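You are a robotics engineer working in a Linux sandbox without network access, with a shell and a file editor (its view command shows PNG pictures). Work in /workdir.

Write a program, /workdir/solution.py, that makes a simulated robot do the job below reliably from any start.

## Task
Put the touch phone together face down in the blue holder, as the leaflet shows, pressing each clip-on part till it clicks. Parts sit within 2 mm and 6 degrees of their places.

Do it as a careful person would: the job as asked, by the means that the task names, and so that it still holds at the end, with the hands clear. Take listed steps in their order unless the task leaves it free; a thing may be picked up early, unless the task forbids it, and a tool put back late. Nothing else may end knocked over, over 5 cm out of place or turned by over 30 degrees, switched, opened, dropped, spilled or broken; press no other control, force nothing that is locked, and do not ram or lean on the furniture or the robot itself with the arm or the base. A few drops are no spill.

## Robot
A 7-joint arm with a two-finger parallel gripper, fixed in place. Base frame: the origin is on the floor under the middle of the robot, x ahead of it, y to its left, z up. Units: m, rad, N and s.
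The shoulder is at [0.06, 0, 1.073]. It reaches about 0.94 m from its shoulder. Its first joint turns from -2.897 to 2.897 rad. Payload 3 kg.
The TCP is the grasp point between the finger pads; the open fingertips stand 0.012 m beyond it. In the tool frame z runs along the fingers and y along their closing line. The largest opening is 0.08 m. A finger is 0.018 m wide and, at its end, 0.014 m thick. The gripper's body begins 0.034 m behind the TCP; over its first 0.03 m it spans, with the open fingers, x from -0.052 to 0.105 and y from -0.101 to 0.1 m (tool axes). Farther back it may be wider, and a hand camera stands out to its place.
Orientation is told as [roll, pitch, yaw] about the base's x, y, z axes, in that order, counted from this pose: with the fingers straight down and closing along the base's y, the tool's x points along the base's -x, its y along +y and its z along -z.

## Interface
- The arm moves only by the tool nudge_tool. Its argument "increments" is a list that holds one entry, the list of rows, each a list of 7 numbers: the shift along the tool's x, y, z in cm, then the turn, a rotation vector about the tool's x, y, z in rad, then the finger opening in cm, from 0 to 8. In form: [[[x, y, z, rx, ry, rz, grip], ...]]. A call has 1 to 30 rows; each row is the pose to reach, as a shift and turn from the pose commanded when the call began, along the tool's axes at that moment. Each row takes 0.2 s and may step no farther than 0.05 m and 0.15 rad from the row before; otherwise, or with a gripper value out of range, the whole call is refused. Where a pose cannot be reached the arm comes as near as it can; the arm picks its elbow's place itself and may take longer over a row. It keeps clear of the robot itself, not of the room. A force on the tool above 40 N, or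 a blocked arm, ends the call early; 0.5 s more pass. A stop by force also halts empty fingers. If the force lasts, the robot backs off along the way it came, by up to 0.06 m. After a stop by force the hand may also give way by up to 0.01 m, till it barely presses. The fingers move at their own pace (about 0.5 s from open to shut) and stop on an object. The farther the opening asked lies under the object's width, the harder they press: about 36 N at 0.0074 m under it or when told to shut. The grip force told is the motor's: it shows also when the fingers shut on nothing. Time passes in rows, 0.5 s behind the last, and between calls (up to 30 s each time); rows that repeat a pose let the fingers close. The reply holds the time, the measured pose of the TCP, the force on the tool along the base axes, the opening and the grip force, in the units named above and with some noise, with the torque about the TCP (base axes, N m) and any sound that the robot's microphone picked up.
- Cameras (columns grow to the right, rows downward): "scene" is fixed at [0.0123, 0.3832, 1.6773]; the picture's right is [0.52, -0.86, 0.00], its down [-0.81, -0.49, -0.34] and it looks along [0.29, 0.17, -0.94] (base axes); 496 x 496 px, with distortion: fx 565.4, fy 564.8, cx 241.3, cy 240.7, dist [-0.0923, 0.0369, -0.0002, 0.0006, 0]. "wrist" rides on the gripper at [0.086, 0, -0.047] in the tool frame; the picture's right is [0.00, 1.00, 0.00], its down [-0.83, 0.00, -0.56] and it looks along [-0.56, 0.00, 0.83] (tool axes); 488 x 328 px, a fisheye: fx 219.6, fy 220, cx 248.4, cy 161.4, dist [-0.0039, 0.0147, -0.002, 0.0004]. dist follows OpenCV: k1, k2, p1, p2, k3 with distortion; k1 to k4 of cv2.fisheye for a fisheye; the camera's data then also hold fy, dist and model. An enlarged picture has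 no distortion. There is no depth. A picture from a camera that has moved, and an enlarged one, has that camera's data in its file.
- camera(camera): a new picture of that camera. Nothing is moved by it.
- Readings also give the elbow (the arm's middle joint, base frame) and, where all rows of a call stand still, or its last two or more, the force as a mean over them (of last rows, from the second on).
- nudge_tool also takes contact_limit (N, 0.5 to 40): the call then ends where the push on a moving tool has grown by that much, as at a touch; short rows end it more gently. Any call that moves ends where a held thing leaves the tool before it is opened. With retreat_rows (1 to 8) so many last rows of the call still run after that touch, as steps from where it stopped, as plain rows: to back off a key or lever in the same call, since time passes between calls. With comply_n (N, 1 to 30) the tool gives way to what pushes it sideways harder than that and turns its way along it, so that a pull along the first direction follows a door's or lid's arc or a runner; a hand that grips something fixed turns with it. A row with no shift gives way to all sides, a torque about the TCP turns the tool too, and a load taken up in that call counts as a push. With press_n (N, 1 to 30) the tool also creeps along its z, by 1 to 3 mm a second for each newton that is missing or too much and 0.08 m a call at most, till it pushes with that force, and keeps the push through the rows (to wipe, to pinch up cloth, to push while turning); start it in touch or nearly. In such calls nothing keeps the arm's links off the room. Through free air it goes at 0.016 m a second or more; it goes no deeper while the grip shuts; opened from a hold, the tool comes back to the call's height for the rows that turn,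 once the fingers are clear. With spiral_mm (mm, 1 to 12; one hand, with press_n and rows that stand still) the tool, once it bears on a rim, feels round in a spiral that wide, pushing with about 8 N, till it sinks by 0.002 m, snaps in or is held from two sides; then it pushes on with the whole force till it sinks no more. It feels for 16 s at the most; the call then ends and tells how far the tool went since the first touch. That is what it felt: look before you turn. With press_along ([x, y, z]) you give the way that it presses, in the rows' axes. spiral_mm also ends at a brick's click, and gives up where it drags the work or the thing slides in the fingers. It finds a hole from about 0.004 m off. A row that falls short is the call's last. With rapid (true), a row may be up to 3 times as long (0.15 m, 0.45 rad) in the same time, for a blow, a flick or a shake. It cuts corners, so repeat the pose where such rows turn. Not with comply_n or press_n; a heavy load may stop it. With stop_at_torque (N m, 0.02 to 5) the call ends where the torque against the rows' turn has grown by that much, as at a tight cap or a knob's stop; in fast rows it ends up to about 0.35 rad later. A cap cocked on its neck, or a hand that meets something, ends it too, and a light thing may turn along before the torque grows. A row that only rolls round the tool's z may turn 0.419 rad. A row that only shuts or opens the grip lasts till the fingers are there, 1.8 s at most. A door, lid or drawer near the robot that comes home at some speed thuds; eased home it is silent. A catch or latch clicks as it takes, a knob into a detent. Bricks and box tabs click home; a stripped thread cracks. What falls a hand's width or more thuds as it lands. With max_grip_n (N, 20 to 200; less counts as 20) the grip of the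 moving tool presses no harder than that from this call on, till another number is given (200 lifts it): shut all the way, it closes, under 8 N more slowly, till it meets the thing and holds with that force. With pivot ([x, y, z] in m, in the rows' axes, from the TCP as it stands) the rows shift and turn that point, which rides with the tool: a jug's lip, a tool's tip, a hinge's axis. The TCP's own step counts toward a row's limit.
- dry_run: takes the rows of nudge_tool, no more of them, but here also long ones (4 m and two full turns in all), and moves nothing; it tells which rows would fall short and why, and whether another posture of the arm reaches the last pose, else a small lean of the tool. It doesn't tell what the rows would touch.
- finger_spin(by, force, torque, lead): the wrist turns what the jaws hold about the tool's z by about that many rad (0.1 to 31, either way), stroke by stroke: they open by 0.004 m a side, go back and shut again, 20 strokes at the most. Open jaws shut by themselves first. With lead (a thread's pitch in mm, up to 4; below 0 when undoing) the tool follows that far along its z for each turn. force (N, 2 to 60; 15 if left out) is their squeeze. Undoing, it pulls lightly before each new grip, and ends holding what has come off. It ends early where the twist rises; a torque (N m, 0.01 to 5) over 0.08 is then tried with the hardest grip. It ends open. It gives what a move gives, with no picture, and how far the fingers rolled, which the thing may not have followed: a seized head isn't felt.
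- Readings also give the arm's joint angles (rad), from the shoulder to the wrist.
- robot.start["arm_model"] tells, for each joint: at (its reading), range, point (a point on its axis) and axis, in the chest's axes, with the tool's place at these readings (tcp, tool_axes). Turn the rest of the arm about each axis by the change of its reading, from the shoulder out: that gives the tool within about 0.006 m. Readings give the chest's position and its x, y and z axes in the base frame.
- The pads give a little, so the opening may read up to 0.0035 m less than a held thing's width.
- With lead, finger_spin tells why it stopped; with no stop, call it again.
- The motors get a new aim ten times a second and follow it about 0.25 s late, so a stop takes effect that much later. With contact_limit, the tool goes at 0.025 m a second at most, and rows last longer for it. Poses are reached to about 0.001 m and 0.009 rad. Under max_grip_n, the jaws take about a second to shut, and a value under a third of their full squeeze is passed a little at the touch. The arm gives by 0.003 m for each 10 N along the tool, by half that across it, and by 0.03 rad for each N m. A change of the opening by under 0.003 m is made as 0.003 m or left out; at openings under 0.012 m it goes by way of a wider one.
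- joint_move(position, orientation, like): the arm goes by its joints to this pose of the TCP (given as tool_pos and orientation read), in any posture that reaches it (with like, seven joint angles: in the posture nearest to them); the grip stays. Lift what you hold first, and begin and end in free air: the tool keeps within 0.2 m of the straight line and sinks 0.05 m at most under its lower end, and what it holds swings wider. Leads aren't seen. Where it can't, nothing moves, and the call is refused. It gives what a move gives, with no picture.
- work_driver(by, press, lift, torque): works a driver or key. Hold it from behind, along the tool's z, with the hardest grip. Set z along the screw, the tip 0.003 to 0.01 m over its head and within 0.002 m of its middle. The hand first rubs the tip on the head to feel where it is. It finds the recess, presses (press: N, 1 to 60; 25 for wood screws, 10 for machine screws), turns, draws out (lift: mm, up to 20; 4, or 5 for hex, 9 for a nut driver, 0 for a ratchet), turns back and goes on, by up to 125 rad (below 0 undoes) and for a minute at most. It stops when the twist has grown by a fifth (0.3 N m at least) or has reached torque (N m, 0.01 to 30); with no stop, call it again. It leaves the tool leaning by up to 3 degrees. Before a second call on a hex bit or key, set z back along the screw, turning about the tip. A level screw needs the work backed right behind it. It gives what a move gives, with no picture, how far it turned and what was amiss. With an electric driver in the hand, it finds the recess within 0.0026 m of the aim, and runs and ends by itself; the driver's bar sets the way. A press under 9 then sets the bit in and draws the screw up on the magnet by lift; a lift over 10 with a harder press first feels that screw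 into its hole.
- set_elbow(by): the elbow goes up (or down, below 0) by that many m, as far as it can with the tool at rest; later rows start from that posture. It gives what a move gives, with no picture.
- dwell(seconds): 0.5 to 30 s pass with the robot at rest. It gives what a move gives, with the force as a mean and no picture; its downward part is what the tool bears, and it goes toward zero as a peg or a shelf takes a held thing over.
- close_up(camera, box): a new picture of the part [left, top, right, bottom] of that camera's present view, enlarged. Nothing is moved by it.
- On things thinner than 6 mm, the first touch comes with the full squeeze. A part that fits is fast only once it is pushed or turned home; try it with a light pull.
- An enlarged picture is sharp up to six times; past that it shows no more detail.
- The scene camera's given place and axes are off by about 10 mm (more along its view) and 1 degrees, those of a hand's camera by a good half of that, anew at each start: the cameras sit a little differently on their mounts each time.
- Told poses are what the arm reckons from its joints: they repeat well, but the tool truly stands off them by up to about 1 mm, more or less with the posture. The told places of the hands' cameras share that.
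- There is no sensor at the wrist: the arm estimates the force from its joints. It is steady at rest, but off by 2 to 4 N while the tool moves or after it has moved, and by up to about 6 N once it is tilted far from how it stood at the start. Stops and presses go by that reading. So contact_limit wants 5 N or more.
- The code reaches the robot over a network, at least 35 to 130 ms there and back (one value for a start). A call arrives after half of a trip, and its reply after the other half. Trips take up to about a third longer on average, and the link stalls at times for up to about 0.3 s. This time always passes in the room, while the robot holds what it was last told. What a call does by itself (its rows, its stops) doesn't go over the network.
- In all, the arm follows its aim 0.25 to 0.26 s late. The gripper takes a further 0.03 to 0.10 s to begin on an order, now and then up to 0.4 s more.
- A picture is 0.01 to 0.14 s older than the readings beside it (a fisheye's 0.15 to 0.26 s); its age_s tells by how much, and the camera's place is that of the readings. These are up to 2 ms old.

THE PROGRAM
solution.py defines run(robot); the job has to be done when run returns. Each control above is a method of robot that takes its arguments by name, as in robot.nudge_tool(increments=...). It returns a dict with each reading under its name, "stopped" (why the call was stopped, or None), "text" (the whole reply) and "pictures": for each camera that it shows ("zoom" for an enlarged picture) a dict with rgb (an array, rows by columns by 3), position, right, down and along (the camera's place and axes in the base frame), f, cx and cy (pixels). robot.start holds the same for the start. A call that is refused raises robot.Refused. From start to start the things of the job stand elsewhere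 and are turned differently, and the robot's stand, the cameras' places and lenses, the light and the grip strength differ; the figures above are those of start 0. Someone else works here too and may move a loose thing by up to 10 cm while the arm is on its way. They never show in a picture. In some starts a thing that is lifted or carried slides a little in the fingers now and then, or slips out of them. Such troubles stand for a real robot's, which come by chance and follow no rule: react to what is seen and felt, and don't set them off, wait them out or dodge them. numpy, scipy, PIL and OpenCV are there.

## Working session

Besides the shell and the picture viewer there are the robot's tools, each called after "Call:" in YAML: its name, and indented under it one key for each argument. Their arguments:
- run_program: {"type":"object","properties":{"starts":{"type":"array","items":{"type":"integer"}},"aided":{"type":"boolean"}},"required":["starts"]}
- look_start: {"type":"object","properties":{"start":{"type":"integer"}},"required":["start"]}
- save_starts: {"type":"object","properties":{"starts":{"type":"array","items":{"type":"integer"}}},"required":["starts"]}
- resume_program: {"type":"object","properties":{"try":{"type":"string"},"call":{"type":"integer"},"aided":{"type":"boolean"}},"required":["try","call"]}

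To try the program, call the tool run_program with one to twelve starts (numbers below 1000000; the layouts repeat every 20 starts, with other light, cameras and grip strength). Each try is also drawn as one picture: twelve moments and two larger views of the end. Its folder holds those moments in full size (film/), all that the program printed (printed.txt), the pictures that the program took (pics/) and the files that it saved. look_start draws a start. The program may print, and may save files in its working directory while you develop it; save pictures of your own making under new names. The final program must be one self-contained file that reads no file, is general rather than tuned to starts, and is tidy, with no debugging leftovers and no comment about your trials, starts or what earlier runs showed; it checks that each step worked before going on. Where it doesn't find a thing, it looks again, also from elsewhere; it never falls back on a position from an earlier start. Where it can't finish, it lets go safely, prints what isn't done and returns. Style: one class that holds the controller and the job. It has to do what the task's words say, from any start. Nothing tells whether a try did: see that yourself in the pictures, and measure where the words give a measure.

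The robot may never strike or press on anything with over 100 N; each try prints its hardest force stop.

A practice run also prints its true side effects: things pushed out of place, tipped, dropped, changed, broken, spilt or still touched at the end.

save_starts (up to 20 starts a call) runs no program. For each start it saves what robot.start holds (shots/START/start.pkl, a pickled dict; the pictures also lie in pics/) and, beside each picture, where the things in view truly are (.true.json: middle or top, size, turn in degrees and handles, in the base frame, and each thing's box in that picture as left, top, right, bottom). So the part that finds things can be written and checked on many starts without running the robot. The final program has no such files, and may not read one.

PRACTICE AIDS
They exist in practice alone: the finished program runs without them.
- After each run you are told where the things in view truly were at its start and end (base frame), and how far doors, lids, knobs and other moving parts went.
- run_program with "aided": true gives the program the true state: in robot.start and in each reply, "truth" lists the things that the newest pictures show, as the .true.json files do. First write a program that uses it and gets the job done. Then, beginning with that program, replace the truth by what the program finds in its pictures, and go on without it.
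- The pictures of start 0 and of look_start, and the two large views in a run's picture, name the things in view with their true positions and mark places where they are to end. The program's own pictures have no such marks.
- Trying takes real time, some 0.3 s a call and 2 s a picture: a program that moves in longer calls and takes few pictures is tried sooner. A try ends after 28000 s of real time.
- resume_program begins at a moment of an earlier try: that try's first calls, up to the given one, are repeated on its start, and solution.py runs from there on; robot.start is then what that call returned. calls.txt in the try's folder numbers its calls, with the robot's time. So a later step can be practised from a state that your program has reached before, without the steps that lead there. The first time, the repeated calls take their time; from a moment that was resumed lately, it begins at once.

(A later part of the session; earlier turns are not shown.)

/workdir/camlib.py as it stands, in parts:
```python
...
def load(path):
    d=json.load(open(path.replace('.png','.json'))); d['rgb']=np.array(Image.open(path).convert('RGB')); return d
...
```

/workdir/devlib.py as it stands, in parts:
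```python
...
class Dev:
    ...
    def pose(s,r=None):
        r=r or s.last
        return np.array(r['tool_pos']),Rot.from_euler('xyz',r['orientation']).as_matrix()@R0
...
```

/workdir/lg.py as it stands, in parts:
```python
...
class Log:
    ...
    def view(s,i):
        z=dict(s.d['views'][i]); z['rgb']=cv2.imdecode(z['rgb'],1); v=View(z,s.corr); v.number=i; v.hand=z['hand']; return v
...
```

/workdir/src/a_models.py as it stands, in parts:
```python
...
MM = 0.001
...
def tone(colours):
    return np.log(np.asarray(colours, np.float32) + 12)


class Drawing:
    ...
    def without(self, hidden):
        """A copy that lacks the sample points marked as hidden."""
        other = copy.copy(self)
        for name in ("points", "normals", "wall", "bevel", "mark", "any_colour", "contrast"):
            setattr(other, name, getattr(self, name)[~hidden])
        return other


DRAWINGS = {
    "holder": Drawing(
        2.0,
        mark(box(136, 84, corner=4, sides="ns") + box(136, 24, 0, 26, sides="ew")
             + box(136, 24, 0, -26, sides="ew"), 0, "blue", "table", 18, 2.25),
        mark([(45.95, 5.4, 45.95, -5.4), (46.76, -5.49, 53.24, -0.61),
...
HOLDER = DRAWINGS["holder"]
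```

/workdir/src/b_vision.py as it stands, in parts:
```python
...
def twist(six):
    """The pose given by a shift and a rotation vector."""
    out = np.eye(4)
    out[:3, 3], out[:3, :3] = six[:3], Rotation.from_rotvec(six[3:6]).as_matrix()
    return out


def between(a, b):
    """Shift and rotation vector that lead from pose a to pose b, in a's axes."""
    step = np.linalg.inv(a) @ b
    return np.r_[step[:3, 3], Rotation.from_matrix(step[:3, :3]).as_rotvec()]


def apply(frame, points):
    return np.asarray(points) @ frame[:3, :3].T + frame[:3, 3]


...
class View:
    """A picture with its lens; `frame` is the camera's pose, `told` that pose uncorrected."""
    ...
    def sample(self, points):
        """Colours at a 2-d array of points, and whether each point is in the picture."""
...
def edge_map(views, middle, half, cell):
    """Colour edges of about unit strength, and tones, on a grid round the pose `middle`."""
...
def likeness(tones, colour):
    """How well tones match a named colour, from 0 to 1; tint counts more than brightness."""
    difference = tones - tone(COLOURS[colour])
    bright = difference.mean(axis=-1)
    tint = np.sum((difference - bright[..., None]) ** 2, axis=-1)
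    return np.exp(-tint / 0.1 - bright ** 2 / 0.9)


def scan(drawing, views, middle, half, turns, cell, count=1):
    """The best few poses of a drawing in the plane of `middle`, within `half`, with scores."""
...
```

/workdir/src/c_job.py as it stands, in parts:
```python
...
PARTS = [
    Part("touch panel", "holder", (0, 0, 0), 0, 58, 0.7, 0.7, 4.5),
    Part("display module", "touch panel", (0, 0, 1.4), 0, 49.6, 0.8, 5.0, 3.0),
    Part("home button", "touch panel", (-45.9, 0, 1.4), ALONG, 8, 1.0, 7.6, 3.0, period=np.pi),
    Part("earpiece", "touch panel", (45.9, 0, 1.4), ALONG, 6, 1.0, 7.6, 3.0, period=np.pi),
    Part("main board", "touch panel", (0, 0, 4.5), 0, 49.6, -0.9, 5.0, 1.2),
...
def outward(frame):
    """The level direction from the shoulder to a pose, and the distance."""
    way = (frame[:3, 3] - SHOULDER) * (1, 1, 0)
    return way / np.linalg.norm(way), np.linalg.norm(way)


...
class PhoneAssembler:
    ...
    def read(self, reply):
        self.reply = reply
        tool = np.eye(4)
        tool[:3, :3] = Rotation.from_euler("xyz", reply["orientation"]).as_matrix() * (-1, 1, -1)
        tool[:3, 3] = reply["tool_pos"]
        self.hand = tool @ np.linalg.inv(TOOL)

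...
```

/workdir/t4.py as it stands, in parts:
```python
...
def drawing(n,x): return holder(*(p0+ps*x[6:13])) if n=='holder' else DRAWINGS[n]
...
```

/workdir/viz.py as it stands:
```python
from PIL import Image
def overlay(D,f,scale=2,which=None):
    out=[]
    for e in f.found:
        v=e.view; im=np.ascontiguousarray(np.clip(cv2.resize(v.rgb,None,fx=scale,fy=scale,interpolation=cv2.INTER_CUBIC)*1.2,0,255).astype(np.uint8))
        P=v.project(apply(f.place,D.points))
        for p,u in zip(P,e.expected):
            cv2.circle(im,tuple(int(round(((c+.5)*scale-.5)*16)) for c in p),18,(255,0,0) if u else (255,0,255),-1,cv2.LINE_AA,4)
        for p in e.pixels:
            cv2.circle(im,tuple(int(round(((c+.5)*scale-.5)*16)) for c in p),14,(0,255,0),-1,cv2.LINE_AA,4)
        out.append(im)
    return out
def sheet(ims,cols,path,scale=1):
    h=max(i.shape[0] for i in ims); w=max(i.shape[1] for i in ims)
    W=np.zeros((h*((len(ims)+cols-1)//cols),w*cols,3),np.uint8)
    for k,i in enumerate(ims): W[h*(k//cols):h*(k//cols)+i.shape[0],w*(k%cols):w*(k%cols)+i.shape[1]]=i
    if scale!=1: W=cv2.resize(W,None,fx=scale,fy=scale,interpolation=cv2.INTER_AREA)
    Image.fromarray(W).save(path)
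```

View /workdir/pics/o.png

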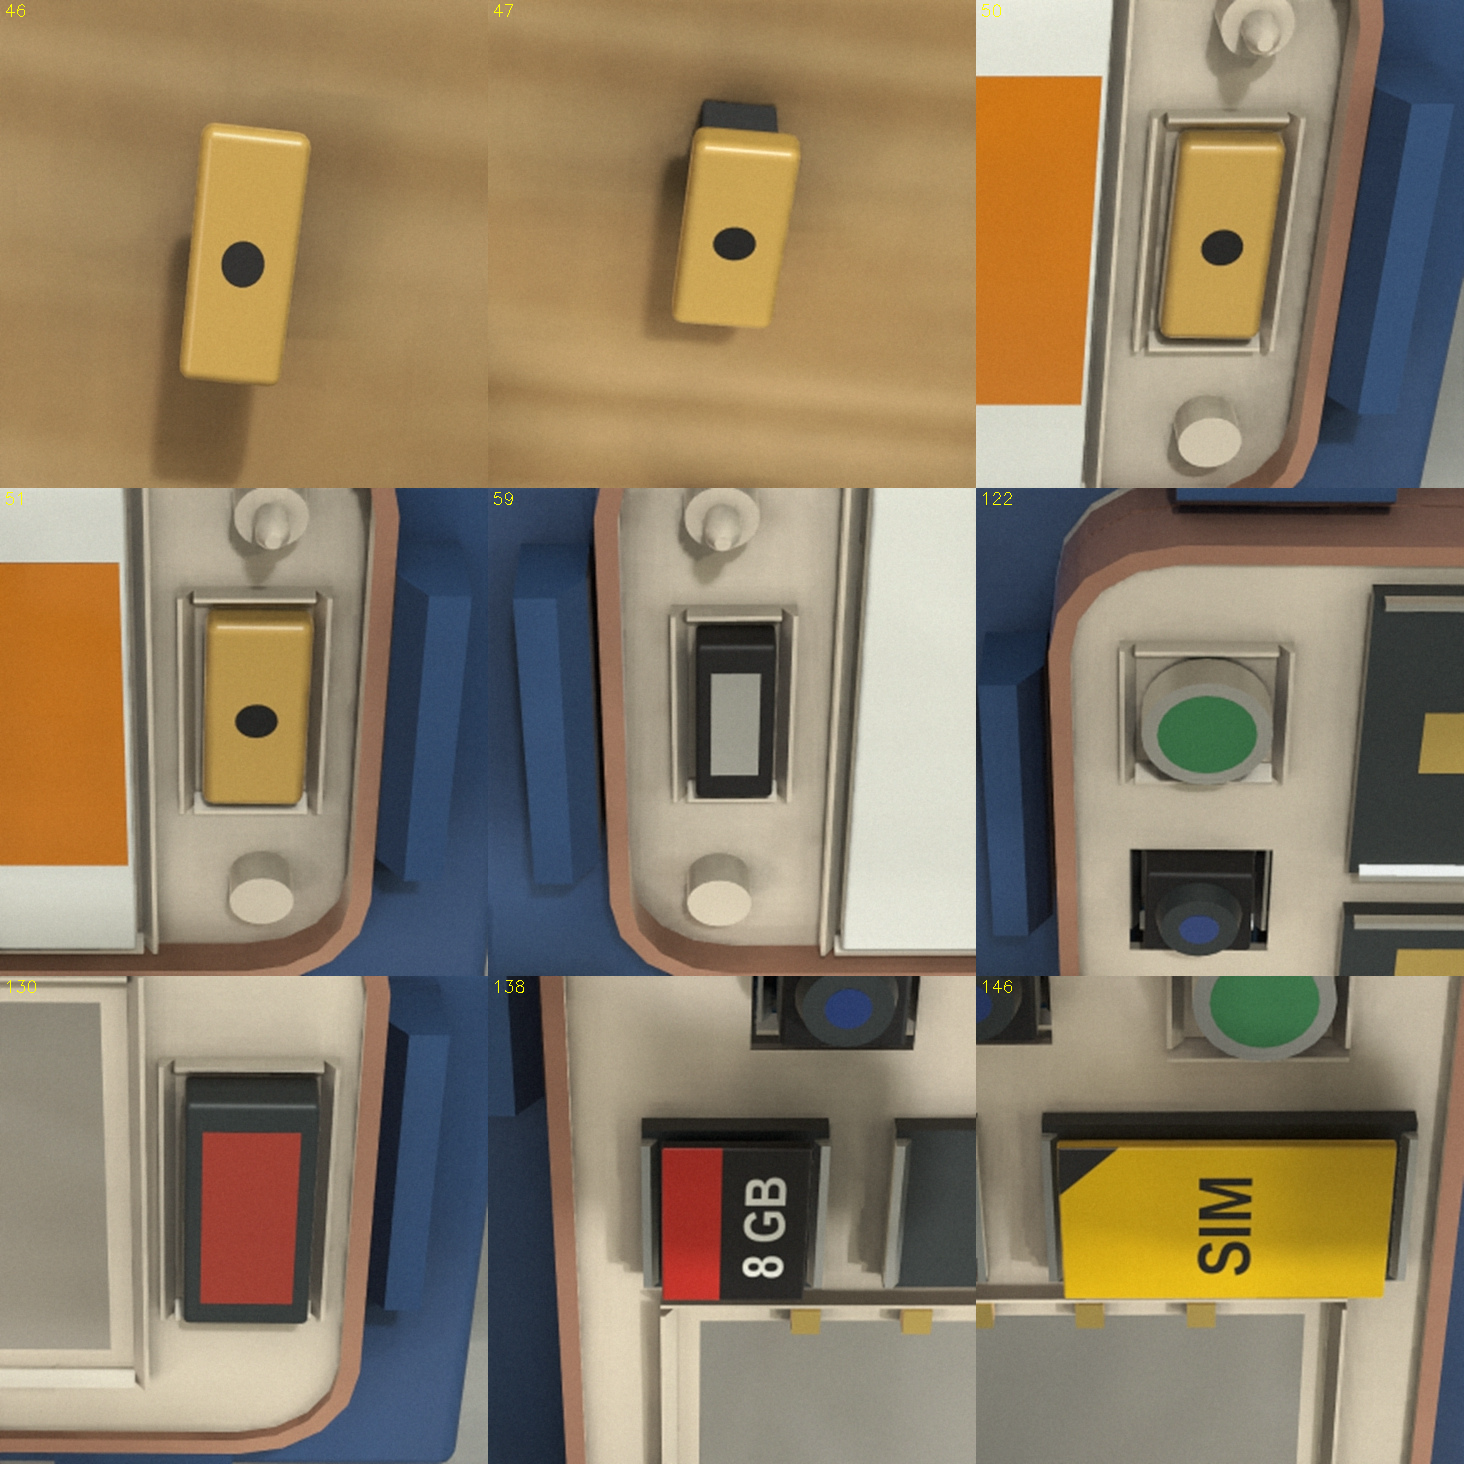

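```bash
cd /workdir && cat > t17.py <<'E'
exec(open('lg.py').read())
import collections
P={p.name:p for p in PARTS}
R=collections.defaultdict(list)
def slide_between(drawing, held, before, now):
    cell=(0.4 if drawing.radius>0.025 else 0.15)*MM
    face=pose(*apply(held,(0,0,drawing.height)))
    outline=(apply(held,drawing.points[drawing.mark==0])-face[:3,3])[:,:2]/cell
    if True: outline=(apply(held,drawing.points)-face[:3,3])[:,:2]/cell
    reach=round(6*MM/cell)
    half=np.abs(outline).max(axis=0).astype(int)+(reach+1,1)
    first,second=(edge_map([v],face,half,cell)[0][...,:3] for v in (before,now))
    mask=np.zeros(first.shape[:2],np.uint8)
    cv2.fillConvexPoly(mask,cv2.convexHull((outline+half).astype(np.int32)),1)
    k=2*round(0.7*MM/cell)+1
    mask=cv2.erode(mask,np.ones((k,k),np.uint8))
    first=first*np.linalg.norm(first,axis=-1,keepdims=True)*mask[...,None]
    sc=cv2.matchTemplate(second,first[:,reach:-reach],cv2.TM_CCORR)[0]
    own=np.sum(first*edge_map([before],face,half,cell)[0][...,:3])
    i=sc.argmax(); far=np.abs(np.arange(len(sc))-i)*cell>1*MM
    return (i-reach)*cell*1000, sc[i]/own, sc[far].max()/own
for st in (5,19,18,14,2,3,4,6,8):
    G=Log('12:%d'%st)
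    mounts=[between(np.linalg.inv(G.view(0).hand)@G.view(0).told,np.linalg.inv(G.d['views'][i]['hand'])@View(dict(G.d['views'][i],rgb=np.zeros((1,1,3)))).told) for i in range(len(G.d['views']))]
    mount=np.linalg.inv(G.view(0).hand)@G.view(0).told@twist(np.median(mounts,0))
    for k in range(len(G.fits)-1):
        a,b=G.fits[k],G.fits[k+1]
        if a[0]=='held' and b[0]=='held':
            part=P[a[1]]; va,vb=G.view(a[3][0]),G.view(b[3][0])
            held=np.linalg.inv(va.hand)@a[2]
            for v in (va,vb): v.frame=mount@G.corr
            R[part.name].append(slide_between(DRAWINGS[part.name],held,va,vb))
for n,v in R.items():
    v=np.array(v); print(n,'\n  dx',v[:,0],'\n  peak',v[:,1],'second',v[:,2])
E
python3 t17.py
```

```text
touch panel 
  dx [0. 0. 0. 0. 0. 0. 0. 0. 0.] 
  peak [0.84 0.82 0.89 0.82 0.88 0.83 0.73 0.78 0.81] second [0.1  0.14 0.15 0.08 0.13 0.13 0.13 0.14 0.16]
display module 
  dx [0. 0. 0. 0. 0. 0. 0. 0. 0.] 
  peak [0.65 0.67 0.63 0.64 0.58 0.75 0.61 0.58 0.65] second [0.24 0.19 0.28 0.29 0.24 0.25 0.15 0.24 0.21]
home button 
  dx [0. 0. 0. 0. 0. 0. 0. 0.] 
  peak [0.86 0.67 0.74 0.85 0.87 0.8  0.72 0.61] second [0.26 0.19 0.2  0.26 0.23 0.22 0.22 0.24]
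earpiece 
  dx [0. 0. 0. 0. 0. 0. 0. 0.] 
  peak [0.91 0.91 0.88 0.93 0.9  0.95 0.9  0.87] second [0.28 0.24 0.4  0.28 0.3  0.21 0.1  0.29]
main board 
  dx [0. 0. 0. 0. 0. 0. 0. 0.] 
  peak [0.88 0.86 0.87 0.92 0.92 0.91 0.9  0.85] second [0.06 0.07 0.07 0.07 0.06 0.07 0.06 0.06]
camera 
  dx [0.15 0.   0.   0.15 0.   0.   0.   0.   0.  ] 
  peak [0.88 0.76 0.79 0.89 0.75 0.87 0.8  0.76 0.82] second [0.28 0.26 0.24 0.25 0.24 0.28 0.21 0.18 0.16]
shield can 
  dx [0. 0. 0. 0. 0. 0. 0. 0.] 
  peak [0.93 0.75 0.85 0.79 0.84 0.82 0.84 0.8 ] second [0.14 0.13 0.17 0.14 0.13 0.14 0.18 0.19]
inner frame 
  dx [0.  0.  0.  0.  4.8 0.  0.  0.  0.  0. ] 
  peak [0.89 0.93 0.91 0.87 0.41 0.89 0.94 0.93 0.88 0.9 ] second [0.27 0.31 0.28 0.28 0.37 0.28 0.18 0.17 0.31 0.13]
coin motor 
  dx [0. 0. 0. 0. 0. 0. 0. 0. 0.] 
  peak [0.94 0.92 0.86 0.88 0.8  0.94 0.94 0.9  0.92] second [0.27 0.3  0.23 0.35 0.05 0.16 0.29 0.11 0.37]
ringer 
  dx [0. 0. 0. 0. 0. 0. 0.] 
  peak [0.83 0.62 0.7  0.81 0.68 0.61 0.52] second [0.23 0.14 0.15 0.22 0.17 0.08 0.18]
memory card 
  dx [0. 0. 0. 0. 0. 0.] 
  peak [0.93 0.79 0.73 0.84 0.84 0.76] second [0.25 0.21 0.21 0.22 0.22 0.2 ]
sim card 
  dx [0. 0. 0. 0. 0.] 
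  peak [0.92 0.79 0.85 0.98 0.85] second [0.24 0.15 0.21 0.19 0.16]
battery 
  dx [0. 0. 0. 0. 0.] 
  peak [0.93 0.96 0.91 0.86 0.85] second [0.2  0.19 0.21 0.21 0.26]
back cover 
  dx [0. 0. 0. 0.] 
  peak [0.84 0.61 0.72 0.78] second [0.43 0.34 0.4  0.4 ]
```

```bash
cd /workdir && cp src/c_job.py src/c_job_v3.bak && cat > t18.py <<'E'
exec(open('lg.py').read())
import json
for s in range(20):
    st=pickle.load(open('shots/%d/start.pkl'%s,'rb'))
    if s==0: print([k for k in st]); print([ (j['range']) for j in st['arm_model']['joints']] if 'joints' in st['arm_model'] else st['arm_model'])
    sc=View(st['pictures']['scene']); c=sc.frame[:3,3]+sc.frame[:3,2]*(0.758-sc.frame[2,3])/sc.frame[2,2]
    o=HOLDER.without(HOLDER.mark>0); t=time.time()
    pk=scan(o,[sc],pose(*c),(0.55,0.55),np.radians(np.arange(0,180,4)),3*MM,count=6)
    out=[]
    for q,g in pk:
        col,seen=sc.sample(apply(g,o.points*0.7)[None]); b=np.mean(likeness(tone(col),'blue')*seen)
        if b>0.3: out.append('%.2f/%.2f az%.0f d%.2f off%.2f'%(q,b,np.degrees(np.arctan2(*outward(g)[0][1::-1])),outward(g)[1],np.abs(g[:2,3]-c[:2]).max()))
    print(s,np.array(st['tool_pos']),np.array(st['joint angles'])[[0,1,3,5,6]],out,'%.1fs'%(time.time()-t))
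E
python3 t18.py
```

```text
['stopped', 'text', 'clock', 'tool_pos', 'orientation', 'ft_force', 'ft_torque', 'grip_width', 'grip_force', 'joint angles', 'elbow', 'chest position', 'chest axes', 'pictures', 'arm_model']
{'at': [0.57212, -0.30264, 0.02705, 2.48465, 0.00995, 0.95958, 0.59219], 'range': [[-2.86234, 2.86234], [-1.72788, 1.72788], [-2.86234, 2.86234], [0.10472, 3.03687], [-2.86234, 2.86234], [-0.57596, 3.12414], [-3.64774, 2.07694]], 'point': [[0.06, 0.0, 0.0], [0.06, 0.0, 0.0], [-0.0192, -0.051, 0.3016], [0.0458, -0.0065, 0.3262], [0.3455, 0.1961, 0.1733], [0.3455, 0.1961, 0.1733], [0.4185, 0.2452, 0.0663]], 'axis': [[0.0, 0.0, 1.0], [-0.5413, 0.8408, 0.0], [-0.2505, -0.1613, 0.9546], [-0.5629, 0.8265, -0.0081], [0.6794, 0.4571, -0.5741], [-0.5581, 0.8298, 0.0002], [-0.0004, 0.0, -1.0]], 'slides': [False, False, False, False, False, False, False], 'tcp': [0.4185, 0.2452, -0.0337], 'tool_axes': [[-1.0, 0.0001, 0.0004], [0.0001, 1.0, 0.0], [-0.0004, 0.0, -1.0]]}
0 [0.42 0.25 1.04] [ 0.57 -0.3   2.48  0.96  0.59] ['0.70/0.81 az67 d0.73 off0.12', '0.43/0.43 az63 d0.71 off0.08', '0.38/0.46 az86 d0.90 off0.34'] 1.6s
1 [ 0.37 -0.21  1.02] [-0.13 -0.51  2.68  0.94 -0.39] ['0.63/0.69 az16 d0.66 off0.14'] 1.6s
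2 [0.43 0.13 1.06] [ 0.3  -0.46  2.57  1.03  0.33] ['0.81/0.84 az57 d0.74 off0.09', '0.50/0.63 az79 d1.10 off0.54', '0.49/0.36 az79 d0.86 off0.30', '0.46/0.61 az79 d0.96 off0.41', '0.45/0.63 az76 d1.12 off0.55'] 1.6s
3 [-0.21  0.51  1.01] [2.26 0.16 2.03 0.96 2.03] ['0.69/0.55 az76 d0.71 off0.11'] 1.5s
4 [-0.03  0.4   1.03] [ 1.11 -0.46  2.55  0.98  1.53] ['0.69/0.66 az64 d0.70 off0.08', '0.42/0.42 az59 d0.68 off0.12'] 1.6s
5 [0.12 0.52 1.04] [ 1.42 -0.04  2.2   0.98  1.45] ['0.60/0.57 az76 d0.72 off0.08'] 1.5s
6 [0.41 0.18 1.07] [ 0.43 -0.47  2.54  1.07  0.45] ['0.69/0.69 az62 d0.72 off0.14'] 1.5s
7 [-0.19  0.37  1.08] [ 0.93 -0.74  2.36  1.28  1.63] ['0.73/0.74 az76 d0.71 off0.08', '0.43/0.48 az92 d1.05 off0.44', '0.41/0.37 az80 d0.75 off0.13'] 1.5s
8 [0.15 0.43 1.01] [ 1.37 -0.25  2.53  0.87  1.38] ['0.66/0.57 az67 d0.69 off0.08'] 1.5s
9 [0.41 0.38 0.99] [0.82 0.02 2.28 0.84 0.83] ['0.67/0.68 az69 d0.74 off0.10', '0.39/0.35 az86 d1.16 off0.55'] 1.5s
10 [0.21 0.38 1.04] [ 1.16 -0.39  2.56  0.98  1.18] ['0.67/0.73 az73 d0.69 off0.08'] 1.5s
11 [0.04 0.48 1.01] [ 1.02 -0.14  2.38  0.88  1.54] ['0.71/0.72 az66 d0.77 off0.11', '0.41/0.37 az70 d0.80 off0.16'] 1.5s
12 [-0.17  0.46  1.05] [ 1.57 -0.1   2.24  1.    1.99] ['0.78/0.77 az71 d0.71 off0.08', '0.52/0.44 az92 d0.88 off0.23', '0.49/0.58 az87 d1.18 off0.52', '0.49/0.54 az93 d1.18 off0.53', '0.47/0.57 az88 d1.12 off0.47', '0.46/0.55 az94 d1.11 off0.46'] 1.6s
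13 [-0.17  0.47  1.08] [ 1.47 -0.11  2.16  1.08  1.98] ['0.71/0.70 az71 d0.69 off0.12', '0.40/0.37 az76 d0.72 off0.17'] 1.5s
14 [0.4  0.28 1.09] [ 0.67 -0.35  2.4   1.09  0.69] ['0.66/0.68 az64 d0.80 off0.15'] 1.6s
15 [0.23 0.39 0.99] [ 1.14 -0.25  2.57  0.82  1.15] ['0.58/0.90 az56 d0.68 off0.18', '0.49/0.49 az60 d0.70 off0.23'] 1.5s
16 [0.41 0.33 1.04] [ 0.74 -0.17  2.34  0.98  0.74] ['0.68/0.70 az64 d0.65 off0.11', '0.42/0.31 az84 d0.86 off0.38'] 1.5s
17 [0.42 0.16 1.04] [ 0.41 -0.43  2.59  0.98  0.41] ['0.68/0.72 az27 d0.72 off0.12', '0.52/0.48 az44 d0.95 off0.34', '0.45/0.31 az35 d0.84 off0.18', '0.42/0.40 az32 d0.75 off0.12', '0.42/0.51 az41 d1.00 off0.34'] 1.5s
18 [0.07 0.44 1.02] [ 1.13 -0.27  2.48  0.92  1.45] ['0.69/0.70 az65 d0.78 off0.10', '0.43/0.45 az83 d1.16 off0.55', '0.41/0.37 az61 d0.76 off0.12', '0.41/0.47 az84 d1.04 off0.43'] 1.5s
19 [0.21 0.41 1.05] [ 1.2  -0.32  2.46  0.99  1.22] ['0.72/0.82 az59 d0.80 off0.13', '0.50/0.57 az77 d0.98 off0.41'] 1.5s
```

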